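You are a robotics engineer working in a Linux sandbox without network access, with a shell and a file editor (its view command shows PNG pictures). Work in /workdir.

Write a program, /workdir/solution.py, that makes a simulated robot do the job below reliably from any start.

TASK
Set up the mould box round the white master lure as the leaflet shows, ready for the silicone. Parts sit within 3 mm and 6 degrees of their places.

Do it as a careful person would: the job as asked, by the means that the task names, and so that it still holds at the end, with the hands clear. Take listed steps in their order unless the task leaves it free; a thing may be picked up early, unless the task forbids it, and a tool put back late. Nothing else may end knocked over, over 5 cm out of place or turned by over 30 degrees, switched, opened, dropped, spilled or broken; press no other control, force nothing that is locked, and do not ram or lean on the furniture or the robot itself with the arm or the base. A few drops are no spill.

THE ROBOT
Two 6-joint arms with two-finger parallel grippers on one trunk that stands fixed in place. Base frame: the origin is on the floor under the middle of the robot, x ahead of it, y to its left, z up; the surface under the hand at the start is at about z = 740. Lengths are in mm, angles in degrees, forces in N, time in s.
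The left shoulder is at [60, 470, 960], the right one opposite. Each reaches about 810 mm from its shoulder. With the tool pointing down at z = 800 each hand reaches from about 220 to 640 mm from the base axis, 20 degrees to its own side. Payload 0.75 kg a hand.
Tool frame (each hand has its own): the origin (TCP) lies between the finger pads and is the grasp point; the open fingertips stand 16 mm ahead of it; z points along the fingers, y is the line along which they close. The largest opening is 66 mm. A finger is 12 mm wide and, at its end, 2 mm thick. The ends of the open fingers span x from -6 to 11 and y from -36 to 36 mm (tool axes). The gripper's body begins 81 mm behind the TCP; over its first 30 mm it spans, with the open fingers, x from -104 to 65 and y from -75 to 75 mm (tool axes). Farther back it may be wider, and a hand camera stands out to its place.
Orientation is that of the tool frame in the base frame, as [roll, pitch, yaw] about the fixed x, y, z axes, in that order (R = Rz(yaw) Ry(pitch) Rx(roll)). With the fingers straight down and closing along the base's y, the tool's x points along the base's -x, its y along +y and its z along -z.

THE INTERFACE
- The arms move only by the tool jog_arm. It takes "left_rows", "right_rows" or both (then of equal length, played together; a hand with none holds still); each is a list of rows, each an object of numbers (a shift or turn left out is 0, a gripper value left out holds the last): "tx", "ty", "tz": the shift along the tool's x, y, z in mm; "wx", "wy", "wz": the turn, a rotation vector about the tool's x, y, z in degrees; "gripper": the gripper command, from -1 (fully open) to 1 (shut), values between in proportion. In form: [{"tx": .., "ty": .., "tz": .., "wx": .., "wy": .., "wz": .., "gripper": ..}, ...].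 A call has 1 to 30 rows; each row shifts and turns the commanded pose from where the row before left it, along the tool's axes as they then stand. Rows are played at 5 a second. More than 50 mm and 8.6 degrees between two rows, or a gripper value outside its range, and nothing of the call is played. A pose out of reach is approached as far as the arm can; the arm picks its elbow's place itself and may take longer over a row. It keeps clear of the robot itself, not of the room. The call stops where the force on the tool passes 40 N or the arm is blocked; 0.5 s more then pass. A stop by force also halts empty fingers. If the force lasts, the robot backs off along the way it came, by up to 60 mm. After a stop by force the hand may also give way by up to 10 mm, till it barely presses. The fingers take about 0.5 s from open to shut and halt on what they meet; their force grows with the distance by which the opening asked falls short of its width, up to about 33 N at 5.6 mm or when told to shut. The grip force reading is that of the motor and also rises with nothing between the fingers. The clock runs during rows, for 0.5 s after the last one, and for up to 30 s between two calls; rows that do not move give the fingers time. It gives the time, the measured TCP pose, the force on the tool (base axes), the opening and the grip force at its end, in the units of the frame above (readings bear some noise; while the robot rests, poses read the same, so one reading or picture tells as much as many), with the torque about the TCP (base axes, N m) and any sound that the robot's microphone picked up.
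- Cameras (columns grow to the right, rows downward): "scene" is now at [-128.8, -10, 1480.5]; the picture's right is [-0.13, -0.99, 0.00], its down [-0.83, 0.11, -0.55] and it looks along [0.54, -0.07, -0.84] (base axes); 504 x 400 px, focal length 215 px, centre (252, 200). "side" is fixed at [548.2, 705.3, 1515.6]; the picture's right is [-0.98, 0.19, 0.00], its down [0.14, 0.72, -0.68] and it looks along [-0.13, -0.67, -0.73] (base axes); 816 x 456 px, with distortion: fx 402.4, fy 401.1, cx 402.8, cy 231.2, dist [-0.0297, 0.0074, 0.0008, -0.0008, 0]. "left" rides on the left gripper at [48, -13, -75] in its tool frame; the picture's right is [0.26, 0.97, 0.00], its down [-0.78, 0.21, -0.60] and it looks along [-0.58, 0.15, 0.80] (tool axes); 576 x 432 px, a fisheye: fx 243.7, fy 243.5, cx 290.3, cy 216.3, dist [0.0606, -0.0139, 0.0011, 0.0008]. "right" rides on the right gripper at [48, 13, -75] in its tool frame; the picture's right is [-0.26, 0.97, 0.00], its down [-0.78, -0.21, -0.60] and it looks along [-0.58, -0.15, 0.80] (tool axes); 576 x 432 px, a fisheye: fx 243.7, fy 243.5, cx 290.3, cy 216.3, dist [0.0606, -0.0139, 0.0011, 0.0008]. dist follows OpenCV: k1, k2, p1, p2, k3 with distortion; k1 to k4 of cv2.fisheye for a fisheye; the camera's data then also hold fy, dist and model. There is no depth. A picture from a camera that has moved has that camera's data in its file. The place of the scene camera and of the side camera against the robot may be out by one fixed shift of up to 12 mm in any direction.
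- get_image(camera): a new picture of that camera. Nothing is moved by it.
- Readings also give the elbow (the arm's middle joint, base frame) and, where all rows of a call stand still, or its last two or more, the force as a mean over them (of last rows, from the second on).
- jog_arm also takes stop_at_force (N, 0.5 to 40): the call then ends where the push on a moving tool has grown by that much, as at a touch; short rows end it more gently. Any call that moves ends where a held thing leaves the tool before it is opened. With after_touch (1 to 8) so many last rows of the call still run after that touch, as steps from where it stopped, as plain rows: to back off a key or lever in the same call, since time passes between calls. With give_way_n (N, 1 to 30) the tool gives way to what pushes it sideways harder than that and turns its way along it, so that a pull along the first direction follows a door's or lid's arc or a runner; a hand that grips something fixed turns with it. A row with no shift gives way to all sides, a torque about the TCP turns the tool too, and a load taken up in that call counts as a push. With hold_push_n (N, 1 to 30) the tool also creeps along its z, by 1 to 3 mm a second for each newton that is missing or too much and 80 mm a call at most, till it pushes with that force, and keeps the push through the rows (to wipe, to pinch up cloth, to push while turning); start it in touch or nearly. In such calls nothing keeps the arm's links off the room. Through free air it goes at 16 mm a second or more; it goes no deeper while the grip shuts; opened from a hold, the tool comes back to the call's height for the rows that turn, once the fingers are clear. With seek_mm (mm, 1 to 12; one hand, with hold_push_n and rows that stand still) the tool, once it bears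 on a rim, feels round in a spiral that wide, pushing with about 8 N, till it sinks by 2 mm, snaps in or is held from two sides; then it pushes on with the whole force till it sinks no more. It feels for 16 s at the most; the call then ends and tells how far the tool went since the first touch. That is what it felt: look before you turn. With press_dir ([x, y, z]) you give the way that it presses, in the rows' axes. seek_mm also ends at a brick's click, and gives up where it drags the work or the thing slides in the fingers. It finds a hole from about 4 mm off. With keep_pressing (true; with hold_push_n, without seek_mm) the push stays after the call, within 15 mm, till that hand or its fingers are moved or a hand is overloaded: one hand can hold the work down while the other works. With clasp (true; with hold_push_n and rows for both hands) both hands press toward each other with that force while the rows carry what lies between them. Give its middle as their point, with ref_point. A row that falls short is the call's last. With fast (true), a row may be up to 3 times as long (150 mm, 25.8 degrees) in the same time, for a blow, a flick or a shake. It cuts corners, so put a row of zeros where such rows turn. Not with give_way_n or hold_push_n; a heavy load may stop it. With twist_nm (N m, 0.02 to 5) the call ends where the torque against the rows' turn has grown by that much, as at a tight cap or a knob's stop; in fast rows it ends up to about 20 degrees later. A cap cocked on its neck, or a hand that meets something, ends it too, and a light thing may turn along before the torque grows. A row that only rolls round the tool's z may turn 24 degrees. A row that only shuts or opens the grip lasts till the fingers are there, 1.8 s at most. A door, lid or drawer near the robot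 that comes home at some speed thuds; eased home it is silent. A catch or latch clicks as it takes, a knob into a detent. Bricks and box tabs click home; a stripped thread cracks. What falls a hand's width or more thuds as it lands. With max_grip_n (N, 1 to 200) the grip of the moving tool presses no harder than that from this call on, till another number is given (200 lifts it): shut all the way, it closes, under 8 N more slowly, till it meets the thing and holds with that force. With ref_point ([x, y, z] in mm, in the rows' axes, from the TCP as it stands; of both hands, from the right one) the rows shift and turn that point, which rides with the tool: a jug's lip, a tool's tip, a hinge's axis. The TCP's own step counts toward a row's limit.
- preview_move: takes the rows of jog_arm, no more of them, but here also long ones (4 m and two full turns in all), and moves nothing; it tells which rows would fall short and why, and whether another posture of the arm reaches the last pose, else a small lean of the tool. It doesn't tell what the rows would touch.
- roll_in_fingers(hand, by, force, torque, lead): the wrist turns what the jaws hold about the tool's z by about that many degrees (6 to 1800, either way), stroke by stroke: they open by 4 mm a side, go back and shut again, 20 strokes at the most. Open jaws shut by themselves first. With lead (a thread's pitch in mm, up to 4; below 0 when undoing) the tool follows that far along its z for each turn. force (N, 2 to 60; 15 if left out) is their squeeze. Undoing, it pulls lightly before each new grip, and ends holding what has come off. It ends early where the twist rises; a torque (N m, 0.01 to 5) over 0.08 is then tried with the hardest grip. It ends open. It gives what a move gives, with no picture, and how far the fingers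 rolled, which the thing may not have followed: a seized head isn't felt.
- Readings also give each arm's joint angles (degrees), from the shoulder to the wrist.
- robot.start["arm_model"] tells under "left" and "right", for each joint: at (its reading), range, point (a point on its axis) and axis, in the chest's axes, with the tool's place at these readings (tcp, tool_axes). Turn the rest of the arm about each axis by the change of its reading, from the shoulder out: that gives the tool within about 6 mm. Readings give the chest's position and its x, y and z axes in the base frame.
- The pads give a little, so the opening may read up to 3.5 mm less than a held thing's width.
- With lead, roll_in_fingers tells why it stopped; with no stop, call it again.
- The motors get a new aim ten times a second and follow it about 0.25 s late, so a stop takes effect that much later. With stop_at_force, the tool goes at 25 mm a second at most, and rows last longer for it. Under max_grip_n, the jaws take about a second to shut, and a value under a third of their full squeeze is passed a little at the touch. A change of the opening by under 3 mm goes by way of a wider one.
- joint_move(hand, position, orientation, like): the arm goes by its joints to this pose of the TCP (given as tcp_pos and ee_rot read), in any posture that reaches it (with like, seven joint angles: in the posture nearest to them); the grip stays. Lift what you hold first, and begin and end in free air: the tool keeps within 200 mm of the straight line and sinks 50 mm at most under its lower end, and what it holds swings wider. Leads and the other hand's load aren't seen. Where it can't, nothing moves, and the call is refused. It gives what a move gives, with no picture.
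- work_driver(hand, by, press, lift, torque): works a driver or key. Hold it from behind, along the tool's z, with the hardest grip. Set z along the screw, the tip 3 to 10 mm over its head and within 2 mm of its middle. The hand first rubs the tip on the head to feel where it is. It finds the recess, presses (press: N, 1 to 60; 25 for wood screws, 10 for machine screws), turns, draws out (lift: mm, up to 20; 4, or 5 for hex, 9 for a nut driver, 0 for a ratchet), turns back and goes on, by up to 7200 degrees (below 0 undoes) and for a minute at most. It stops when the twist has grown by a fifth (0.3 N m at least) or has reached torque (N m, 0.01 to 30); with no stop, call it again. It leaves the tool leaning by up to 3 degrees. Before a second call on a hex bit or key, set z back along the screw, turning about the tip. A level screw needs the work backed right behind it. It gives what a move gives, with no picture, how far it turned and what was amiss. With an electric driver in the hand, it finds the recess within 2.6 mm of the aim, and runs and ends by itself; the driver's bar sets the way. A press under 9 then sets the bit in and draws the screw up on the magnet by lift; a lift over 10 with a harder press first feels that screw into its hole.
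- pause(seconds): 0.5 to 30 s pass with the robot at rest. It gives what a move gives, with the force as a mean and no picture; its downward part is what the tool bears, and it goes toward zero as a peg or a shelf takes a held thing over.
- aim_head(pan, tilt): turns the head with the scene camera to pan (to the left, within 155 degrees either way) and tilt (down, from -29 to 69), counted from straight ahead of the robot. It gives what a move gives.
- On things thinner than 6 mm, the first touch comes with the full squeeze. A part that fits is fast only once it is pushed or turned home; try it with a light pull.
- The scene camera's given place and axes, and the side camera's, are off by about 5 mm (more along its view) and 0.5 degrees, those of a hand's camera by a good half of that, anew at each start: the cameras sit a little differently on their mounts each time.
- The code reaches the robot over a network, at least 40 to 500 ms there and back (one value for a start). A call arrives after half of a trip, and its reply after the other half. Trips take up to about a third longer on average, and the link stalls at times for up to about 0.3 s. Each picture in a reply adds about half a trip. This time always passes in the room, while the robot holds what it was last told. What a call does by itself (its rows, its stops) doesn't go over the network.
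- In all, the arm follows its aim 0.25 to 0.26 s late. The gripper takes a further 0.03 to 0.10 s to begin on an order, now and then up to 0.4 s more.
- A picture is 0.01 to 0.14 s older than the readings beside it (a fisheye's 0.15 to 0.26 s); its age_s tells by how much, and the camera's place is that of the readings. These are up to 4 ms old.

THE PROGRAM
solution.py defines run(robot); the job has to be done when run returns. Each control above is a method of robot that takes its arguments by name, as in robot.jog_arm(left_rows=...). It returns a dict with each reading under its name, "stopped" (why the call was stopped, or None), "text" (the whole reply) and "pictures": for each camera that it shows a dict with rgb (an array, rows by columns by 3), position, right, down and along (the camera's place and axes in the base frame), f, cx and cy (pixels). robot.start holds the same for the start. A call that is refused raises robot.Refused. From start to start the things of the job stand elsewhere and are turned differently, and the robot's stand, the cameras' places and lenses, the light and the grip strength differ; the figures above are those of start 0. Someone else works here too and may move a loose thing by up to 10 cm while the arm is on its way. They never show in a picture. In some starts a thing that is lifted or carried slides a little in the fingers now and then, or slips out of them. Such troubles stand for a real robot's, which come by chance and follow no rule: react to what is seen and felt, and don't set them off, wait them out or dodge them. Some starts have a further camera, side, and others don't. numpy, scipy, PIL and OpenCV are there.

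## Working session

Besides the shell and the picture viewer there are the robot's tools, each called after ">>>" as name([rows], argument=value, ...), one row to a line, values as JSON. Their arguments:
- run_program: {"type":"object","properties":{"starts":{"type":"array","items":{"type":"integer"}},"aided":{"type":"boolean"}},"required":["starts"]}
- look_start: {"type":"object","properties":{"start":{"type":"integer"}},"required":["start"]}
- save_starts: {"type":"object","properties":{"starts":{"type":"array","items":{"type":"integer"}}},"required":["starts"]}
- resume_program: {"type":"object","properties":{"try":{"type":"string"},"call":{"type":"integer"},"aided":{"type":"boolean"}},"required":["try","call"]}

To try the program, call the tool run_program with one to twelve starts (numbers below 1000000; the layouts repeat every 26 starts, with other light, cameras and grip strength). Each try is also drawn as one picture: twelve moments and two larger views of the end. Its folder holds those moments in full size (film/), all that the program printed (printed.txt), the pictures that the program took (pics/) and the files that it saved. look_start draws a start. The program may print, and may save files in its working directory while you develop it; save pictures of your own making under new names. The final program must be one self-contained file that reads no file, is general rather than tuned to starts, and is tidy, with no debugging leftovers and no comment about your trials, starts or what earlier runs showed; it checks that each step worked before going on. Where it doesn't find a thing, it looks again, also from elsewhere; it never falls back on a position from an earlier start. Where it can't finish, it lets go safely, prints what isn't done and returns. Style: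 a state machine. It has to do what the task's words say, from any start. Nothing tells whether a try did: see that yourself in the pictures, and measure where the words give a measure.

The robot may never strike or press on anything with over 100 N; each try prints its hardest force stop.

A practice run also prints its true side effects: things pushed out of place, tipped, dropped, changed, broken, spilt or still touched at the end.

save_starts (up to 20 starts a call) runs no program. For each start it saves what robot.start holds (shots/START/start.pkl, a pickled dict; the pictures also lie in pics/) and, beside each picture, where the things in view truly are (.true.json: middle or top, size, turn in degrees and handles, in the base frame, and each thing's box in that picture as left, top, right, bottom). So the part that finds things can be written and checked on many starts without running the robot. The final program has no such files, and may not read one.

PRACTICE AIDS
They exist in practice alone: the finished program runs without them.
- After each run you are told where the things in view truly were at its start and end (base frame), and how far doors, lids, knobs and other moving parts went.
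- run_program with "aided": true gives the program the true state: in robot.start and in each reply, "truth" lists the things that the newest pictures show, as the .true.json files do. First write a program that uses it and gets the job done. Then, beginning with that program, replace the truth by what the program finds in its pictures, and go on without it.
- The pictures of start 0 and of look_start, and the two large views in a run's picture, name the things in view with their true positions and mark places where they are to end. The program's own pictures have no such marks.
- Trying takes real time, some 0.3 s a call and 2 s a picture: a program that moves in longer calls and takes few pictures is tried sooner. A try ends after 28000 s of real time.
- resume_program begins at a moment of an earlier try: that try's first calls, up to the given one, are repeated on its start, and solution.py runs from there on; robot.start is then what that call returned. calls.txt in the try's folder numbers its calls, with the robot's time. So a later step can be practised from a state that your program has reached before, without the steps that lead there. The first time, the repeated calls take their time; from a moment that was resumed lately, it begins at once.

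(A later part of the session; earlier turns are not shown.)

```bash
cd /workdir; cat parts/10_math.py parts/20_shapes.py parts/25_parts.py
```

```text
import collections
import copy
import enum
import itertools

import cv2
import numpy as np
from scipy.ndimage import gaussian_filter1d
from scipy.optimize import least_squares, linear_sum_assignment
from scipy.spatial import ConvexHull
from scipy.spatial.transform import Rotation

cv2.setNumThreads(1)
RNG = np.random.default_rng(0)

# ---------------------------------------------------------------- poses (mm, degrees)

X, Y, Z = np.eye(3)
FLAT = np.array([1, 1, 0, 0, 0, 1])
norm = np.linalg.norm


def unit(v):
    return v / (norm(v, axis=-1, keepdims=True) + 1e-12)


def rot(w):
    return cv2.Rodrigues(np.radians(np.asarray(w, float)))[0]


def rx(a):
    return rot(X * a)


def ry(a):
    return rot(Y * a)


def rz(a):
    return rot(Z * a)


def rotvec(R):
    return np.degrees(Rotation.from_matrix(R).as_rotvec())


def pose(R=None, p=(0, 0, 0)):
    T = np.eye(4)
    if R is not None:
        T[:3, :3] = R
    T[:3, 3] = p
    return T


def shift(*p):
    return pose(None, np.hstack(p))


def inv(T):
    return pose(T[:3, :3].T, -T[:3, :3].T @ T[:3, 3])


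def apply(T, points):
    return np.asarray(points, float) @ T[:3, :3].T + T[:3, 3]


def step(d):
    """The pose that shifts by d[:3] and turns by d[3:]."""
    return pose(rot(d[3:]), d[:3])


def gap(A, B):
    """The step that leads from pose A to pose B, in A's axes."""
    D = inv(A) @ B
    return np.r_[D[:3, 3], rotvec(D[:3, :3])]


def nudge(T, d):
    """T shifted and turned about its own origin, along the base's axes."""
    return pose(rot(d[3:]) @ T[:3, :3], T[:3, 3] + d[:3])


def heading(v):
    return np.degrees(np.arctan2(v[1], v[0]))


def angle(a, b):
    return np.degrees(np.arccos(np.clip(unit(a) @ unit(b), -1, 1)))


def wrap(a):
    return (a + 180.) % 360. - 180.


def turn_onto(a, b):
    """The least rotation that takes direction a to direction b."""
    return rot(unit(np.cross(a, b)) * angle(a, b))


# ---------------------------------------------------------------- the arms' kinematics

HANDS = {'left': -1, 'right': 1}
DOWN = np.diag([-1., 1, -1])
UPPER_ARM, ELBOW_BEND, FOREARM, WRIST_TO_TCP = 305.85, 11.225, 300., 199.75


def shoulder(hand):
    return np.array([60., -470. * HANDS[hand], 960.])


def links(hand, q):
    """The tool's pose, each joint's axis, and a point on each axis."""
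    s, base = HANDS[hand], shoulder(hand)
    waist = rz(s * q[0])
    fore = waist @ ry(q[1] + q[2])
    rolled = fore @ rz(s * q[3])
    R = rolled @ ry(q[4]) @ rz(s * q[5])
    elbow = base + waist @ ry(q[1] + ELBOW_BEND)[:, 2] * UPPER_ARM
    wrist = elbow + fore[:, 2] * FOREARM
    axes = np.array([s * Z, waist[:, 1], waist[:, 1], s * fore[:, 2], rolled[:, 1], s * R[:, 2]])
    return pose(R, wrist + R[:, 2] * WRIST_TO_TCP), axes, np.array([base, base, elbow, wrist, wrist, wrist])


def forward(hand, q):
    return links(hand, q)[0]


def inverse(hand, T):
    """Joint angles for one tool pose or a stack of them; the elbow is straight where a pose is out of reach."""
    s = HANDS[hand]
    w = T[..., :3, 3] - T[..., :3, 2] * WRIST_TO_TCP - shoulder(hand)
    c = np.clip(((w * w).sum(-1) - UPPER_ARM ** 2 - FOREARM ** 2) / (2 * UPPER_ARM * FOREARM), -1, 1)
    bend, waist = np.arccos(c), np.arctan2(w[..., 1], w[..., 0])
    lean = (np.arctan2(np.hypot(w[..., 0], w[..., 1]), w[..., 2])
            - np.arctan2(FOREARM * np.sin(bend), UPPER_ARM + FOREARM * c))
    across = np.stack([-np.sin(waist), np.cos(waist), 0 * waist], -1)
    fore = np.stack([np.cos(waist) * np.sin(lean + bend), np.sin(waist) * np.sin(lean + bend), np.cos(lean + bend)], -1)
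    M = np.stack([np.cross(across, fore), across, fore], -2) @ T[..., :3, :3]
    q = np.stack([s * waist, lean, bend, s * np.arctan2(M[..., 1, 2], M[..., 0, 2]),
                  np.arccos(np.clip(M[..., 2, 2], -1, 1)), s * np.arctan2(M[..., 2, 1], -M[..., 2, 0])], -1)
    return np.degrees(q) + (0, -ELBOW_BEND, ELBOW_BEND, 0, 0, 0)


def strain(q, slack=0.):
    """How awkward postures are; infinite beyond the joints' ranges, at full stretch or with a straight wrist."""
    waist, lean, elbow, roll, pitch, spin = np.moveaxis(q, -1, 0)
    fold = 110 + 8 * np.cos(np.radians(spin))
    room = np.min([115 - np.abs(waist), 68.8 - lean, elbow - 23, 150 - elbow, 125 - np.abs(roll), pitch - 18, fold - pitch,
                   166 - np.abs(spin)], 0)
    cost = (np.maximum([(48 - elbow) / 18, (40 - pitch) / 18, (lean - 64) / 3], 0) ** 2).sum(0) + .3 * (spin / 170) ** 4
    return np.where(room + slack > 0, cost, np.inf)


def gravity_load(hand, q):
    """The torque (N m) that the arm's own weight puts on each joint."""
    T, axes, points = links(hand, q)
    masses = ((1, .8, .3 * points[1] + .7 * points[2]), (2, .75, .4 * points[2] + .6 * points[3]),
              (5, .75, apply(T, (-20, 0, -100))))
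    load = np.zeros(6)
    for last, mass, at in masses:
        load[:last + 1] += (np.cross(at - points, -9.81e-3 * mass * Z) * axes).sum(1)[:last + 1]
    return load


# ---------------------------------------------------------------- shapes

class Solid:
    """A convex piece of a shape."""

    def __init__(self, points):
        hull = ConvexHull(np.asarray(points, float))
        self.planes = np.unique(hull.equations.round(4), axis=0)
        self.points = hull.points[hull.vertices]
        self.middle = (self.points.min(0) + self.points.max(0)) / 2
        self.radius = norm(self.points - self.middle, axis=1).max()

    def distance(self, points):
        return (points @ self.planes[:, :3].T + self.planes[:, 3]).max(-1)

    def hides(self, eye, points, grow=0.):
        """Which of the points lie behind this solid as seen from the eye."""
        hidden = np.zeros(len(points), bool)
        near = norm(np.cross(unit(points - eye), self.middle - eye), axis=1) < self.radius + 3 * abs(grow)
        if near.any():
            a = self.planes[:, :3] @ eye + self.planes[:, 3] - grow
            b = points[near] @ self.planes[:, :3].T + self.planes[:, 3] - grow
            t = a / (a - b + 1e-12)
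            enter = np.where(a > 0, np.where(b < 0, t, 9), 0).max(1)
            hidden[near] = enter < np.where((a <= 0) & (b > 0), t, 1).min(1)
        return hidden


def block(xs, ys, zs):
    return Solid(list(itertools.product(xs, ys, zs)))


def rectangle(x, y, at=(0, 0)):
    return np.array([(x, -y), (x, y), (-x, y), (-x, -y)], float) + at


def circle(radius, at=(0, 0), count=16):
    a = np.arange(count) * 2 * np.pi / count
    return radius * np.c_[np.cos(a), np.sin(a)] + at


def crease(a, b, face, other, spacing=2.5):
    """Samples along an edge: point, direction and the normals of the faces that meet there."""
    a, b = np.asarray(a, float), np.asarray(b, float)
    count = max(1, int(round(norm(b - a) / spacing)))
    along = (np.arange(count)[:, None] + .5) / count
    return np.hstack([a + along * (b - a), np.tile(np.r_[unit(b - a), face, other], (count, 1))])


def rim(outline, z, face=Z, spacing=2.5):
    """The creases round an anticlockwise outline; a clockwise one is the rim of a hole."""
    ends = np.c_[outline, np.full(len(outline), z)]
    return np.vstack([crease(a, b, face, unit(np.cross(b - a, Z)), spacing) for a, b in zip(ends, np.roll(ends, -1, 0))])


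def prism(outline, low, high, spacing=2.5, upright_spacing=2.5):
    outline = np.asarray(outline, float)
    sides = unit(np.cross(np.c_[np.roll(outline, -1, 0) - outline, np.zeros(len(outline))], Z))
    upright = [crease((*p, low), (*p, high), a, b, upright_spacing)
               for p, a, b in zip(outline, sides, np.roll(sides, 1, 0)) if np.cross(b, a)[2] > .5]
    return np.vstack([rim(outline, high, Z, spacing), rim(outline, low, -Z, spacing), *upright])


def rounded(creases, by):
    """The creases drawn in as far as rounded edges seem to be."""
    face, other = creases[:, 6:9], creases[:, 9:]
    return np.hstack([creases[:, :3] - by * (face + other) / (1 + (face * other).sum(1, keepdims=True)), creases[:, 3:]])


def apply_to_creases(T, creases):
    return np.hstack([apply(T, creases[:, :3]), (creases[:, 3:].reshape(-1, 3) @ T[:3, :3].T).reshape(-1, 9)])


def polyhedron(points, spacing=1.5):
    """The creases of the convex body round the points."""
    hull = ConvexHull(points)
    faces = hull.equations[:, :3]
    return np.vstack([crease(*hull.points[np.delete(hull.simplices[i], k)], faces[i], faces[j], spacing)
                      for i, around in enumerate(hull.neighbors) for k, j in enumerate(around)
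                      if i < j and faces[i] @ faces[j] < .9999])


def skin_of(rings):
    """Pairs of neighbouring points, each with its normal, on the smooth body through a stack of closed rings."""
    normals = unit(np.cross(np.roll(rings, -1, 1) - np.roll(rings, 1, 1), np.gradient(rings, axis=0)))
    grid = np.dstack([rings, normals])
    return np.vstack([np.dstack([grid, np.roll(grid, 1, 1)]).reshape(-1, 12),
                      np.dstack([grid[1:, ::4], grid[:-1, ::4]]).reshape(-1, 12)])


class Shape:
    """What a thing looks like and the room it takes: creases, a smooth skin, convex solids."""

    def __init__(self, solids, creases=(), skin=()):
        self.solids = solids
        self.creases = np.vstack([np.zeros((0, 12)), *creases])
        self.skin = np.vstack([np.zeros((0, 12)), *skin])
        self.corners = np.vstack([s.points for s in solids])
        self.radius = norm(self.corners, axis=1).max()

    def hides(self, eye, points, grow=0.):
        return np.any([s.hides(eye, points, grow) for s in self.solids], 0)

    def outline(self, eye):
        """Points and directions of the edges seen from the eye, and which of them border the background."""
        c = self.creases
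        sight = unit(eye - c[:, :3])
        front = np.c_[(sight * c[:, 6:9]).sum(1), (sight * c[:, 9:]).sum(1)]
        sharp = (c[:, 6:9] * c[:, 9:]).sum(1) < .8
        seen = (front.max(1) > .02) & (sharp | (front.min(1) < 0) | (c[:, 6:9] == c[:, 9:]).all(1))
        a, b = (((eye - self.skin[:, i:i + 3]) * self.skin[:, i + 3:i + 6]).sum(1) for i in (0, 6))
        grazed = a * b < 0
        share = (a[grazed] / (a - b)[grazed])[:, None]
        contour = self.skin[grazed, :6] * (1 - share) + self.skin[grazed, 6:] * share
        points = np.vstack([c[seen, :3], contour[:, :3]])
        outward = np.vstack([c[seen, 6:9] + c[seen, 9:], contour[:, 3:]])
        along = np.vstack([c[seen, 3:6], unit(np.cross(eye - contour[:, :3], contour[:, 3:]))])
        along[(np.cross(along, points - eye) * outward).sum(1) < 0] *= -1
        border = np.r_[front[seen].min(1) < 0, np.ones(grazed.sum(), bool)]
        clear = ~self.hides(eye, points, -.5)
        return points[clear], along[clear], border[clear]


def finger_solids(side):
    """One finger, with the inner face of its tip at y = 0."""
    blade = [(-1.2, 0, 16), (9, 0, 16), (-1.2, 1.5, 16), (9.4, 1.5, 16),
             (-27, 7, -57.5), (20, 5.4, -39.5), (21, 24.5, -41.5), (-8, 28, -59.5), (20, 7.5, -59.5)]
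    knuckle = [(x, y, z) for x, z in circle(10.5, (17.5, -51), 12) for y in (7, 28.5)]
    root = list(itertools.product((-22, 19.5), (7.3, 29), (-57.5, -82)))
    return [Solid(np.array(points) * (1, side, 1)) for points in (blade, knuckle, root)]


FINGERS = {side: Shape(finger_solids(side)) for side in (1, -1)}
TIP = np.array([4., 0, 16])


def at_tip(d):
    """A step about the point between the fingertips, in the tool's axes."""
    return shift(TIP) @ step(d) @ shift(-TIP)


def finger_poses(tool, opening):
    return [(FINGERS[side], tool @ shift(0, side * opening / 2, 0)) for side in (1, -1)]


def finger_outline(opening):
    """The finger edges that stand out against the background in the hand's own camera."""
    lines = []
    for side in (1, -1):
        edges = [((-2.94, .52, 10.5), (-24.7, 6.48, -51.5)), ((9.83, 1.55, 12.5), (16.85, 16.64, -22.5))]
        lines += [crease(*((np.array(e) + (0, opening / 2, 0)) * (1, side, 1)), X, X, 1.5) for e in edges]
    return Shape([block((0, 1), (0, 1), (90, 91))], lines)


# ---------------------------------------------------------------- the parts, each about its own middle

TABLE, BOARD = 740., 749.
PLATE_TOP, RECESS_DEPTH, SOCKET_DEPTH = 11.25, 2.3, 11.
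SOCKETS = [(x, y) for x in (103, -103) for y in (32, -32)]
BED_TOP, HOLE_DEPTH, POCKET_DEPTH = 8., 8.5, 6.
BED_RISE = 2 * BED_TOP - RECESS_DEPTH
HOLES = [(x, y) for x in (-79, 66.2) for y in (19, -19)]
CAVITY_X = [-84.5, -83, -80, -76, -70, -62, -54, -45, -35, -25, -12, 0, 15, 30, 45, 58, 62, 65]
CAVITY_LEFT = [1.2, 3.5, 7.2, 9.9, 12.3, 14.7, 16.6, 18.6, 20.6, 21.2, 20.1, 18.4, 15.2, 11.8, 8.5, 5.5, 4.2, 1.8]
CAVITY_RIGHT = [-.8, -2.8, -5.5, -7.8, -11, -14.4, -16.4, -17.1, -17.5, -17.6, -17.2, -16.8, -14.6, -12, -9.6, -7.1, -5.4, -2.4]


def plate_shape():
    top, floor = PLATE_TOP, PLATE_TOP - RECESS_DEPTH
    solids = [block((-135, 135), (-60, 60), (-top, top - SOCKET_DEPTH)), block((-92.5, 92.5), (-29.5, 29.5), (0, floor)),
              block((-100.5, 100.5), (-21.5, 21.5), (0, floor))]
    creases = [prism(rectangle(135, 60), -top, top, 4)]
    for s in (1, -1):
        solids += [block((-135, 135), (s * 42.5, s * 60), (0, top)), block((s * 113.5, s * 135), (-60, 60), (0, top)),
                   block((-92.5, 92.5), (s * 29.5, s * 60), (0, top)), block((s * 100.5, s * 135), (-21.5, 21.5), (0, top))]
        for a, b, inward in (((-90, 29.5), (90, 29.5), -Y), ((100.5, -20), (100.5, 20), -X)):
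            a, b = s * np.array(a), s * np.array(b)
            creases += [crease((*a, floor), (*b, floor), s * inward, s * inward, 4),
                        crease((*a, top), (*b, top), -s * inward, -s * inward, 4)]
    for x, y in SOCKETS:
        edge = rim(rectangle(10.5, 10.5, (x, y))[::-1], top)
        creases.append(edge[(np.abs(edge[:, 0]) > 100.5) | (np.abs(edge[:, 1]) > 29.5)])
    return Shape(solids, creases)


def bed_shape():
    corner = [(100, 21), (92.1, 21), (92.1, 29)]
    half = [(x, -y) for x, y in corner[::-1]] + corner
    cavity = list(zip(CAVITY_X, CAVITY_LEFT)) + list(zip(CAVITY_X, CAVITY_RIGHT))[::-1]
    pocket = [(69.2, 4.7), (98.5, 10.6), (98.5, -10.6), (69.2, -4.7)]
    holes = [cavity, pocket] + [circle(5, at)[::-1] for at in HOLES]
    return Shape([block((-100, 100), (-21, 21), (-8, 8)), block((-92.1, 92.1), (-29, 29), (-8, 8))],
                 [prism(half + [(-x, -y) for x, y in half], -8, 8, 3)] + [rim(np.array(h), BED_TOP, Z, 3) for h in holes])


def lure_shape():
    x = np.r_[-83.9, -83.5, np.arange(-82.5, 64, 2), 64.4, 64.9]
    left, right = (np.interp(x, CAVITY_X, side) for side in (CAVITY_LEFT, CAVITY_RIGHT))
    half, a = np.maximum((left - right) / 2 - .9, .4)[:, None], np.arange(24) * np.pi / 12
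    rings = np.stack([x[:, None] + 0 * a, (left + right)[:, None] / 2 + half * np.cos(a), .54 * half * np.sin(a)], -1)
    rings -= LURE_AT
    return Shape([Solid(rings[i:j:4, ::3].reshape(-1, 3) * (1, .92, .92)) for i, j in ((1, 46), (45, 78))],
                 skin=[skin_of(rings)])


def wedge_shape():
    points = np.array([(x, side * y, z - 9.5) for side in (1, -1) for x, y, z in (
        (-14, 3.8, 0), (14, 10, 0), (-14, 3.7, 10), (14, 10, 11), (-12.9, 2.5, 13.9), (12.3, 7.8, 18.6))])
    return Shape([Solid(points)], [polyhedron(points)])


def peg_shape():
    def ring(radius, z):
        return np.c_[circle(radius), np.full(16, z)]
    shoulder_rim = rim(circle(4.15), 8.4)
    shoulder_rim[:, 6:9] = unit(shoulder_rim[:, 9:] + .7 * Z)
    return Shape([Solid(np.vstack([ring(4, -10.5), ring(4.15, 8.4), ring(2.6, 10.5)]))],
                 [rim(circle(4), -10.5, -Z), shoulder_rim, rim(circle(2.6), 10.5)],
                 [skin_of(np.array([ring(4 + .15 * k, -10 + 18 * k) for k in np.linspace(0, 1, 13)]))])


def post_shape():
    side = [(9.85, -9.85), (9.85, -3.2), (5.4, -3.2), (5.4, 3.2), (9.85, 3.2)]
    outline = [(rz(90 * k) @ (x, y, 0))[:2] for k in range(4) for x, y in side]
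    bars = [block((s * 3.2, s * 9.85), (t * 3.2, t * 9.85), (-31, 31)) for s in (1, -1) for t in (1, -1)]
    return Shape([block((-5.4, 5.4), (-5.4, 5.4), (-31, 31))] + bars, [rounded(prism(outline, -31, 31, 1.5, 4), .2)])


def wall_shape(half):
    points = np.array([(s * x, t * y, z) for s in (1, -1) for t in (1, -1) for z in (25, -25)
                       for x, y in ((half - 1.3, 2.3), (half, 1.3))])
    return Shape([Solid(points)], [rounded(polyhedron(points, 2.5), .17)])


def board_shape(fittings):
    """A wooden board, its top at z = 0, with blocks (x, y, half length, half width, height) on it."""
    boxes = [((0, 0, 145, 120), -9, 0)] + [(f[:4], 0, f[4]) for f in fittings]
    return Shape([block((x - a, x + a), (y - b, y + b), (low, high)) for (x, y, a, b), low, high in boxes],
                 [prism(rectangle(a, b, (x, y)), low, high, 4) for (x, y, a, b), low, high in boxes])


LURE_AT = np.array([-9.5, 1.7, 0])
PLATE, BED = plate_shape(), bed_shape()
LURE, WEDGE, PEG, POST = lure_shape(), wedge_shape(), peg_shape(), post_shape()
LONG_WALL, SHORT_WALL = wall_shape(97.1), wall_shape(26.1)
PARTS_BOARD = board_shape([(100, 0, 15, 90, 7)])
WALLS_BOARD = board_shape([(-85, 0, 21, 105, 7)] + [(x + side * 7, end * y, 4, 15, 12) for side in (1, -1) for end in (1, -1)
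                                                    for x, y in ((-15, 55), (50, 60), (115, 60))])
LANDMARKS = {'plate': PLATE, 'parts board': PARTS_BOARD, 'walls board': WALLS_BOARD}
RACK = [(kind, pose(rz(-90), (x, y, 28))) for kind, x, y in (
    ('short wall', -15, 55), ('short wall', -15, -55), ('long wall', 50, 0), ('long wall', 115, 0))]
```

```bash
cd /workdir; cat parts/30_vision.py parts/40_scene.py parts/50_arm.py
```

```text
# ---------------------------------------------------------------- pictures

class View:
    """A picture with its lens and the camera's pose in the base frame."""

    def __init__(self, picture):
        self.rgb = np.ascontiguousarray(picture['rgb'][..., :3])
        self.focal = np.array([picture['f'], picture.get('fy', picture['f'])])
        self.centre = np.array([picture['cx'], picture['cy']])
        self.fisheye = picture.get('model') == 'fisheye'
        self.dist = np.array(picture.get('dist', np.zeros(4)), float)[:4] * (1, 1, self.fisheye, self.fisheye)
        u, _, vt = np.linalg.svd(np.column_stack([picture['right'], picture['down'], picture['along']]))
        self.pose = pose(u @ vt, picture['position'])
        self.tone = np.log(cv2.GaussianBlur(self.rgb.astype(np.float32), (0, 0), .7) + 40)
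        self.arm, self.joints, self.opening, self.mount = None, None, 0., np.eye(4)

    def _stretch(self, t):
        return 1 + np.polyval([*self.dist[::-1], 0], t * t)

    def image_of(self, points):
        """Pixels of points in the camera's own frame."""
        r = np.hypot(points[..., 0], points[..., 1]) + 1e-9
        t = np.arctan2(r, points[..., 2])
        t = np.minimum(t, 1.5) if self.fisheye else np.tan(np.minimum(t, 1.2))
        return points[..., :2] * (t * self._stretch(t) / r)[..., None] * self.focal + self.centre

    def project(self, points):
        return self.image_of(apply(inv(self.pose), points))

    def rays(self, pixels):
        x = (np.asarray(pixels, float) - self.centre) / self.focal
        t = r = norm(x, axis=-1) + 1e-9
        for _ in range(6):
            t = r / self._stretch(t)
        t = t if self.fisheye else np.arctan(t)
        return np.concatenate([x * (np.sin(t) / r)[..., None], np.cos(t)[..., None]], -1) @ self.pose[:3, :3].T

    def on_plane(self, pixels, z):
        rays = self.rays(pixels)
        return self.eye + rays * ((z - self.eye[2]) / np.minimum(rays[..., 2], -1e-3))[..., None]

    @property
    def eye(self):
        return self.pose[:3, 3]

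    @property
    def tool(self):
        return self.pose @ inv(self.mount)

    def colours(self, pixels):
        """Redness, yellowness and lightness at the pixels, as logarithms."""
        red, green, blue = np.moveaxis(np.log(np.exp(sample(self.tone, pixels)) - 30), -1, 0)
        return np.stack([red - green, green - blue, blue], -1)

    def framed(self, pixels, margin=4):
        height, width = self.rgb.shape[:2]
        inside = ((pixels >= margin) & (pixels < (width - 1 - margin, height - 1 - margin))).all(-1)
        return inside & (norm(pixels - self.centre, axis=-1) < (1.15 * self.focal[0] - margin if self.fisheye else 1e4))

    def sees(self, points, blockers=(), grow=1.2):
        """Which points are in the picture and hidden neither by the fingers nor by the blockers."""
        seen = self.framed(self.project(points))
        for shape, T in [*(finger_poses(self.tool, self.opening) if self.arm else ()), *blockers]:
            if seen.any():
                local = inv(T)
                seen[seen] = ~shape.hides(apply(local, self.eye), apply(local, points[seen]), grow)
        return seen


def sample(image, pixels):
    pixels = pixels.astype(np.float32)
    return cv2.remap(image, pixels[..., 0], pixels[..., 1], cv2.INTER_LINEAR, borderMode=cv2.BORDER_REPLICATE)


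class Edges:
    """The edges that a shape at pose T shows in a view, and how they shift with that pose."""

    def __init__(self, view, shape, T, blockers=(), most=500):
        points, along, border = shape.outline(apply(inv(T), view.eye))
        keep = np.flatnonzero(view.sees(apply(T, points), blockers))
        keep = keep[np.linspace(0, len(keep) - 1, min(most, len(keep))).astype(int)]
        points, along, M = points[keep], along[keep], inv(view.pose) @ T
        self.view, self.points, self.border, self.count = view, points, border[keep], len(keep)
        self.pixels = view.image_of(apply(M, points))
        slopes = np.stack([view.image_of(apply(M, points + .01 * e)) - self.pixels for e in np.eye(3)], -1) / .01
        self.tangent = unit(np.einsum('nij,nj->ni', slopes, along))
        self.normal = self.tangent[:, ::-1] * (1, -1)
        moves = np.einsum('ni,nij->nj', self.normal, slopes)
        self.jacobian = np.hstack([moves, np.radians(np.cross(points, moves))])

    def strength(self, reach):
        """How much the picture changes across each edge, at offsets of half a pixel up to the reach."""
        offsets = np.arange(-reach - 1, reach + 1.01, .5)
        at = self.pixels[:, None] + offsets[:, None] * self.normal[:, None]
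        tone = sum(sample(self.view.tone, at + k * self.tangent[:, None]) for k in (-1.3, 0, 1.3)) / 3
        slope = (tone[:, 4:] - tone[:, :-4]) / 2
        grey = slope.mean(2)
        return offsets[2:-2], np.sqrt(grey ** 2 + 4 * ((slope - grey[..., None]) ** 2).mean(2))

    def nearest(self, reach):
        """Offset and strength of the picture's edge nearest to each of the shape's."""
        offsets, E = self.strength(reach + 1)
        peak = (E[:, 1:-1] >= E[:, :-2]) & (E[:, 1:-1] > E[:, 2:])
        merit = peak * np.minimum(E[:, 1:-1], 2 * CLEAR_EDGE) * np.exp(-(offsets[1:-1] / reach) ** 2)
        k, i = merit.argmax(1) + 1, np.arange(self.count)
        a, b, c = E[i, k - 1], E[i, k], E[i, k + 1]
        return offsets[k] + .25 * (a - c) / np.minimum(a - 2 * b + c, -1e-6), b * (merit.max(1) > 0)


CLEAR_EDGE = .05


class Match:
    """A shape's pose as found in pictures, with how well it is pinned down and borne out."""

    def __init__(self, T, information=np.zeros((6, 6)), score=0., count=0):
        self.pose, self.information, self.score, self.count = T, information, score, count


def search(shape, T, views, spread, blockers=(), scales=(1, .5, .25), count=1500):
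    """Tries poses round T, spread as given (columns: one-sigma steps), for the one richest in edges."""
    for scale in scales:
        tries = RNG.normal(size=(count, spread.shape[1])) @ spread.T * scale * RNG.uniform(.3, 1.3, (count, 1))
        tries[0], merit, seen = 0, np.zeros(count), 0
        for view in views:
            edges = Edges(view, shape, T, blockers, 200)
            if edges.count:
                moved = tries @ edges.jacobian.T
                reach = int(min(45, np.percentile(np.abs(moved[:100]), 98) + 3))
                E = gaussian_filter1d(np.minimum(edges.strength(reach)[1] / (2 * CLEAR_EDGE), 1), max(1, reach / 6), 1)
                index = np.clip(np.round((moved + reach) * 2).astype(int), 0, E.shape[1] - 1)
                merit += E[np.arange(edges.count), index].sum(1)
                seen += edges.count
        T = T @ step(tries[merit.argmax()])
    return Match(T, score=merit.max() / (seen + 10), count=seen)


def refine(shape, T, views, spread, blockers=(), reaches=(4, 3, 2, 2), anchor=None):
    """Draws the shape's edges onto the pictures' by robust least squares, within the spread."""
    held = np.zeros(spread.shape[1]) if anchor is None else np.linalg.lstsq(spread, gap(anchor, T), rcond=None)[0]
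    for reach in reaches:
        edges = [e for e in (Edges(view, shape, T, blockers) for view in views) if e.count]
        if sum(e.count for e in edges) < 8:
            return Match(T)
        offset, strength = np.hstack([e.nearest(reach) for e in edges])
        J = np.vstack([e.jacobian for e in edges])
        A, d = J @ spread, np.zeros(spread.shape[1])
        for _ in range(6):
            weight = np.minimum(strength / CLEAR_EDGE, 1) ** 2 / (1 + ((offset - A @ d) / (.3 * reach)) ** 2) ** 2
            d = np.linalg.solve(A.T @ (A * weight[:, None]) + np.eye(len(d)), A.T @ (weight * offset) - held)
        T, held = T @ step(spread @ d), held + d
    agrees = (np.abs(offset - A @ d) < .9) * np.minimum(strength / CLEAR_EDGE, 1)
    return Match(T, J.T @ (J * weight[:, None]), agrees.mean(), len(agrees))


def locate(shape, T, views, spread, blockers=(), tries=1):
    matches = [refine(shape, search(shape, T, views, spread, blockers).pose, views, spread, blockers, anchor=T)
               for _ in range(tries)]
    return max(matches, key=lambda m: m.score)


def spread_about(T, frame, sigmas):
    """Steps of the pose T that shift it along, and turn it about, the axes of another frame."""
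    columns = [gap(T, frame @ step(np.eye(6)[i] * .01) @ inv(frame) @ T) * s / .01 for i, s in enumerate(sigmas) if s]
    return np.array(columns).T


def upright_spread(T, sigmas):
    return spread_about(T, shift(T[:3, 3]), sigmas)


# ---------------------------------------------------------------- kinds of part and how they are gripped

RISE = 45.
Pinch = collections.namedtuple('Pinch', 'at facings width cost')


class Kind:
    """A kind of part: the heights over its seat at which it passes a rim, its grips as tool poses in its own frame,
    and the angles by which the fingers may be askew to it, about the vertical and about its length."""

    def __init__(self, name, shape, rims, symmetries, pinches, tilts=55, skews=(), rolls=()):
        self.name, self.shape, self.rims = name, shape, rims
        self.skews, self.rolls = ([0] + [sign * a for a in angles for sign in (1, -1)] for angles in (skews, rolls))
        self.rise = max(RISE, rims[0] + 14)
        self.symmetries = np.array([pose(R) for R in symmetries])
        choices = [(pinch, facing, tilt) for pinch in pinches for facing in pinch.facings for tilt in range(-tilts, tilts + 1, 5)]
        self.grips = np.array([pose(facing @ ry(tilt) @ DOWN, pinch.at) @ shift(-TIP) for pinch, facing, tilt in choices])
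        self.widths = np.array([pinch.width for pinch, _, _ in choices])
        self.grip_costs = np.array([pinch.cost for pinch, _, _ in choices])
        cloud = np.vstack([shape.corners, shape.creases[::2, :3], shape.skin[::20, :3]])
        chosen = [0]
        while len(chosen) < 60:
            chosen.append(norm(cloud[:, None] - cloud[chosen], axis=2).min(1).argmax())
        self.cloud = cloud[chosen]


def turns(count):
    return [rz(360 * i / count) for i in range(count)]


def wall_pinches(spots):
    return [Pinch((x, 0, z), turns(1), 4.6, abs(x) / 30 + (z - 10) / 10) for x in spots for z in (10, 15)]


ACROSS, ALONG, SKEWS = turns(2), turns(4)[1::2], (15, 30, 45)
KINDS = {kind.name: kind for kind in (
    Kind('bed', BED, [RECESS_DEPTH], turns(1), [Pinch((x, 0, -1), ACROSS, 58, abs(x) / 15) for x in (0, 15, -15, 35, -35)],
         rolls=(5, 10)),
    Kind('lure', LURE, [7], turns(1), [Pinch((x, 0, z), ACROSS, width, abs(x + 10) / 12 + z + 1)
                                       for x, width in ((-10, 36), (-25, 37), (8, 34)) for z in (-1, 1.5)], skews=SKEWS),
    Kind('wedge', WEDGE, [POCKET_DEPTH], turns(1), [Pinch((2, 0, 0), ACROSS, 17, 0), Pinch((0, 0, 0), ALONG, 28, 0)], skews=SKEWS[:2]),
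    Kind('peg', PEG, [HOLE_DEPTH], turns(24), [Pinch((x, 0, 2), turns(1), 8.3, abs(x) / 4) for x in (0, 1.5, -1.5)], tilts=75),
    Kind('post', POST, [SOCKET_DEPTH + BED_RISE, SOCKET_DEPTH], turns(4) + [R @ rx(180) for R in turns(4)],
         [Pinch((0, 0, z), turns(1), 19.7, cost) for z, cost in ((13, 0), (19, .3), (3, .8))] + [Pinch((0, 0, 0), [rx(90)], 62, 6)],
         tilts=90, skews=SKEWS),
    Kind('long wall', LONG_WALL, [62 - SOCKET_DEPTH, BED_RISE], turns(2), wall_pinches((0, 20, -20, 45, -45)), rolls=(4, 8)),
    Kind('short wall', SHORT_WALL, [62 - SOCKET_DEPTH, BED_RISE], turns(2), wall_pinches((0, 8, -8))))}


class Part:
    """A part with its pose, the fixture that it moves with, and the place that it has been put in."""

    def __init__(self, kind, T, on=None):
        self.kind, self.pose, self.on, self.place = KINDS[kind], T, on, None


class Place:
    """Where a part belongs, in the frame of the plate or of the bed."""

    def __init__(self, kind, on, at, yaws=(0,)):
        self.kind, self.on, self.poses, self.part = KINDS[kind], on, [pose(rz(yaw), at) for yaw in yaws], None

    def outward(self, base):
        return unit(base[:3, :2] @ self.poses[0][:2, 3])


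def places_in_order():
    """The leaflet's steps after the plate, each a list of places."""
    return [[Place('bed', 'plate', (0, 0, PLATE_TOP - RECESS_DEPTH + 8), (0, 180))],
            [Place('lure', 'bed', LURE_AT + (0, 0, BED_TOP + 2))],
            [Place('wedge', 'bed', (83.9, 0, BED_TOP - POCKET_DEPTH + 9.5))],
            [Place('peg', 'bed', (x, y, BED_TOP - HOLE_DEPTH + 10.5)) for x, y in HOLES],
            [Place('post', 'plate', (x, y, PLATE_TOP - SOCKET_DEPTH + 31)) for x, y in SOCKETS],
            [Place('long wall', 'plate', (0, y, PLATE_TOP + 25)) for y in (32, -32)],
            [Place('short wall', 'plate', (x, 0, PLATE_TOP + 25), (90,)) for x in (103, -103)]]


# ---------------------------------------------------------------- the table and what is in the way on it

def finger_cloud():
    points = np.vstack([polyhedron(solid.points, 5 if i == 0 else 12)[:, :3] for i, solid in enumerate(FINGERS[1].solids)])
    return np.vstack([FINGERS[1].solids[0].points, points[np.unique((points / 5).round(), axis=0, return_index=True)[1]]])


FINGER_CLOUD = finger_cloud()
HAND_BALLS = np.array([(x, y, -96, 16) for x in (-16, 16) for y in np.linspace(-62, 62, 7)]
                      + [(x, y, z, 18) for x, z in ((-88, -108), (-74, -122)) for y in (-8, 8)]
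                      + [(-45, 0, -122, 24), (0, 0, -130, 42), (0, 0, -170, 42), (0, 0, -205, 46)], float)
LEAFLET_HALF, LEAFLET_LENGTH, LEAFLET_LEAN = 208., 290., 25.
LEAFLET = Shape([Solid([(x, y, z) for y in (-LEAFLET_HALF, LEAFLET_HALF)
                        for x, _, z in (0 * X, 220 * X, ry(LEAFLET_LEAN) @ Z * LEAFLET_LENGTH)])],
                [apply_to_creases(pose(ry(LEAFLET_LEAN - 90)), rim(rectangle(LEAFLET_LENGTH / 2, LEAFLET_HALF, (LEAFLET_LENGTH / 2, 0)), 0, Z, 6))])
TABLE_WIDTH, TABLE_CORNER = 1200., 180.
TABLE_OUTLINE = np.array([(0, 0), (560, 0), (560, TABLE_WIDTH), *circle(TABLE_CORNER, (TABLE_CORNER, TABLE_WIDTH - TABLE_CORNER), 24)[6:13]])
ROOM = Shape([Solid([(x * (1 + (x == 560)), y, z) for x, y in TABLE_OUTLINE for z in (-60, 0)]), block((-600, 1200), (-100, 0), (-60, 900))],
             [edge[None] for edge in rim(TABLE_OUTLINE, 0, Z, 8) if edge[0] < 559])
ROBOT = Shape([block((-600, 135), (-700, 700), (0, 865))])


class Scene:
    """What is known to stand where."""

    def __init__(self):
        self.fixtures = {'robot': (ROBOT, np.eye(4))}
        self.parts = []
        self.steps = places_in_order()

    @property
    def places(self):
        return sum(self.steps, [])

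    def next_places(self):
        """The empty places of the first step that is not done."""
        return next(filter(None, ([place for place in places if not place.part] for places in self.steps)), [])

    def parts_of(self, kind):
        return [part for part in self.parts if part.kind is kind]

    def pose_of(self, fixture):
        return self.fixtures[fixture][1]

    def move(self, fixture, T):
        """Takes a fixture to a new pose, with the parts on it."""
        shape, old = self.fixtures[fixture]
        self.fixtures[fixture] = shape, T
        for part in self.parts:
            if part.on == fixture:
                part.pose = T @ inv(old) @ part.pose

    def base_of(self, place):
        return self.pose_of('plate') if place.on == 'plate' else self.parts_of(KINDS['bed'])[0].pose

    def seats(self, place):
        return [self.base_of(place) @ T for T in place.poses]

    def things(self, but=()):
        """Shape and pose of everything, leaving out the named fixtures and the given parts."""
        return ([thing for name, thing in self.fixtures.items() if name not in but]
                + [(part.kind.shape, part.pose) for part in self.parts if part not in but])


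class Obstacles:
    """Convex solids in the base frame, for quick distances."""

    def __init__(self, things):
        solids = [(solid, T) for shape, T in things for solid in shape.solids]
        self.planes = [solid.planes @ inv(T) for solid, T in solids]
        corners = [apply(T, solid.points) for solid, T in solids]
        self.low, self.high = np.array([c.min(0) for c in corners]), np.array([c.max(0) for c in corners])

    def distance(self, points, within=25.):
        """Each point's distance from the nearest solid, up to a limit."""
        found = np.full(len(points), within)
        for i in np.flatnonzero(((points.min(0) - within < self.high) & (points.max(0) + within > self.low)).all(1)):
            outside = np.maximum(self.low[i] - points, points - self.high[i]).max(1)
            near = outside < found
            if near.any():
                d = (points[near] @ self.planes[i][:, :3].T + self.planes[i][:, 3]).max(1)
                found[near] = np.minimum(found[near], np.maximum(d, outside[near]))
        return found

    def floor(self, points):
        """The height of the highest surface at each point's x and y."""
        found = np.zeros(len(points))
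        for planes, low, high in zip(self.planes, self.low, self.high):
            inside = np.flatnonzero(((points[:, :2] > low[:2]) & (points[:, :2] < high[:2])).all(1))
            if len(inside):
                up = planes[:, 2] > -1e-3
                z = -(points[inside, :2] @ planes[:, :2].T + planes[:, 3]) / np.where(up, np.maximum(planes[:, 2], 1e-3), planes[:, 2])
                top = z[:, up].min(1)
                found[inside] = np.maximum(found[inside], top * (top > z[:, ~up].max(1)))
        return found

    def from_fingers(self, tools, opening):
        points = np.vstack([(FINGER_CLOUD + (0, opening / 2, 0)) * (1, side, 1) for side in (1, -1)])
        return self.distance(np.vstack([apply(T, points) for T in tools])).min()

    def from_body(self, hand, tools):
        balls = np.vstack([HAND_BALLS, (50, 13 * HANDS[hand], -88, 18)])
        return (self.distance(np.vstack([apply(T, balls[:, :3]) for T in tools]), 70) - np.tile(balls[:, 3], len(tools))).min()


# ---------------------------------------------------------------- one arm

ROW_KEYS = ('tx', 'ty', 'tz', 'wx', 'wy', 'wz')
SAG, SAG_PER_LOAD = np.array([0, .1, .27, 0, 0, 0]), np.array([0, .18, 0, 0, 0, 0])
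FRICTION, FRICTION_PER_LOAD = np.array([.17, .3, .33, .18, .14, .15]), np.array([0, .13, 0, 0, 0, 0])
BACK_OFF = np.array([.25, .45, .5, .4, .4, .4])
FULLY_OPEN = 66.


class Setback(Exception):
    """A step did not go as it should."""


def grip_command(opening):
    return float(np.clip(1 - 2 * opening / FULLY_OPEN, -1, 1))


def tool_jacobian(hand, q, point):
    """How a point riding on the tool (mm) and the tool's turn (degrees) follow the joints."""
    _, axes, points = links(hand, q)
    return np.vstack([np.radians(np.cross(axes, point - points)).T, axes.T])


class Arm:
    """An arm with its calibration, its hand camera and the allowance for its joints' friction."""

    def __init__(self, robot, hand):
        self.robot, self.hand = robot, hand
        self.errors = np.zeros(15)
        self.read(robot.start)
        self.aim, self.sag, self.sense = self.joints.copy(), np.zeros(6), np.zeros(6)
        self.lens = View(robot.start['pictures'][hand])
        self.told_mount = inv(forward(hand, self.joints)) @ self.lens.pose
        self.home = inverse(hand, pose(ry(5) @ DOWN, (300, -470 * HANDS[hand], 960)))
        self.mount, self.tint = self.told_mount.copy(), np.zeros(3)
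        self.part, self.hold = None, None

    def read(self, reply):
        """Joint angles that agree best with both the joint and the pose readings."""
        hand = self.hand
        q = np.delete(np.array(reply[hand + '_joint angles'], float), 2)
        T, told = forward(hand, q), Rotation.from_euler('xyz', reply[hand + '_ee_rot'], degrees=True).as_matrix()
        miss = np.r_[reply[hand + '_tcp_pos'] - T[:3, 3], rotvec(told @ T[:3, :3].T)]
        J = tool_jacobian(hand, q, T[:3, 3])
        self.joints = q + np.linalg.solve(J.T @ J + np.eye(6), J.T @ miss)
        self.opening, self.reply = reply[hand + '_opening'], reply

    def ends(self, errors):
        """The errors of the shoulder's place and of the tool's, as poses before and after the joints."""
        base = shift(shoulder(self.hand))
        return base @ step(errors[6:12]) @ inv(base), shift(errors[12:])

    def tool_at(self, q, errors=None):
        errors = self.errors if errors is None else errors
        before, after = self.ends(errors)
        return before @ forward(self.hand, q + errors[:6]) @ after

    def joints_for(self, T):
        before, after = self.ends(self.errors)
        return inverse(self.hand, inv(before) @ T @ inv(after)) - self.errors[:6]

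    @property
    def tool(self):
        return self.tool_at(self.joints)

    def look(self):
        view = View(self.robot.get_image(camera=self.hand)['pictures'][self.hand])
        q = inverse(self.hand, view.pose @ inv(self.told_mount))
        view.arm, view.opening = self, self.opening
        view.joints = self.joints if np.abs(q - self.joints).max() > 3 else q
        return self.place_view(view)

    def place_view(self, view):
        view.mount, view.pose = self.mount, self.tool_at(view.joints) @ self.mount
        return view

    def imagine(self, tool):
        """A view that tells what the camera would take in with the open hand at that pose."""
        view = copy.copy(self.lens)
        view.arm, view.opening, view.mount, view.pose = self, FULLY_OPEN, self.mount, tool @ self.mount
        return view

    def play(self, aims, opening=None, **options):
        """Leads the joints' aims through the list; returns False if the robot broke the move off."""
        rows, q = [], self.aim
        for goal in aims:
            for count in itertools.count(1):
                tools = [forward(self.hand, q + (goal - q) * i / count) for i in range(count + 1)]
                steps = np.array([gap(a, b) for a, b in zip(tools, tools[1:])])
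                if max(norm(steps[:, :3], axis=1).max() / 40, norm(steps[:, 3:], axis=1).max() / 8,
                       np.abs(goal - q).max() / count / 9) < 1:
                    break
            rows += [dict(zip(ROW_KEYS, s.round(6).tolist())) for s in steps]
            q = goal
        if opening is not None:
            rows[0]['gripper'] = grip_command(opening)
        for first in range(0, len(rows), 30):
            reply = self.robot.jog_arm(**{self.hand + '_rows': rows[first:first + 30]}, **options)
            self.read(reply)
            if reply['stopped'] or 'short by' in reply['text']:
                self.aim, self.sense = self.joints.copy(), np.zeros(6)
                return False
        self.aim = q
        return True

    def lag(self, q, sense):
        """How far the joints come to rest from their aims after moving in the given senses."""
        load = gravity_load(self.hand, q)[1]
        return self.sag + SAG + SAG_PER_LOAD * load - sense * (FRICTION + FRICTION_PER_LOAD * load)

    def follow(self, waypoints, rest=1, free=True, **options):
        """Takes the joints themselves through the waypoints, aiming past each by its friction."""
        q, sense, aims = self.joints, self.sense, []
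        moving = np.abs(np.array(waypoints) - q).max(0) > .07
        for goal in waypoints:
            turned = np.where(np.abs(goal - q) > .02, np.sign(goal - q), sense) * moving
            if np.abs(self.lag(q, turned) - self.lag(q, sense)).max() > .5:
                aims.append(q - self.lag(q, turned * .85))
            aims.append(goal - self.lag(goal, turned))
            q, sense = goal, turned
        done = self.play(aims + aims[-1:] * rest, **options)
        if done:
            self.sense, miss = sense, np.clip(self.joints - q, -.8, .8)
            self.sag = self.sag + (free and sense[1] > 0) * moving * miss * (.25 + .6 * miss ** 2 / (miss ** 2 + .12))
        return done

    def poise(self, tool, **options):
        """Comes to rest at a pose with each joint last turning as it will on the way down from there."""
        goal = self.joints_for(tool)
        back = goal - np.where(self.joints_for(shift(0, 0, -5) @ tool) - goal < -.02, -1, 1) * BACK_OFF
        return self.follow([back, back, goal], **options)

    def slide(self, tool, **options):
        """Takes the tool straight to a pose."""
        start = self.tool
        way = gap(start, tool)
        count = 1 + int(max(norm(way[:3]) / 12, norm(way[3:]) / 6))
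        return self.follow([self.joints_for(start @ step(way * (i + 1) / count)) for i in range(count)], **options)

    def grip(self, opening):
        if abs(opening - self.opening) > 1.5:
            self.play([self.aim] * 3, opening)

    def settle(self, q):
        """Goes by the joints to a posture, after which the aim is known again."""
        T = forward(self.hand, q)
        self.read(self.robot.joint_move(hand=self.hand, position=T[:3, 3].tolist(), like=np.insert(q, 2, 0).tolist(),
                                        orientation=Rotation.from_matrix(T[:3, :3]).as_euler('xyz', degrees=True).tolist()))
        self.aim, self.sense = q.copy(), np.zeros(6)
```

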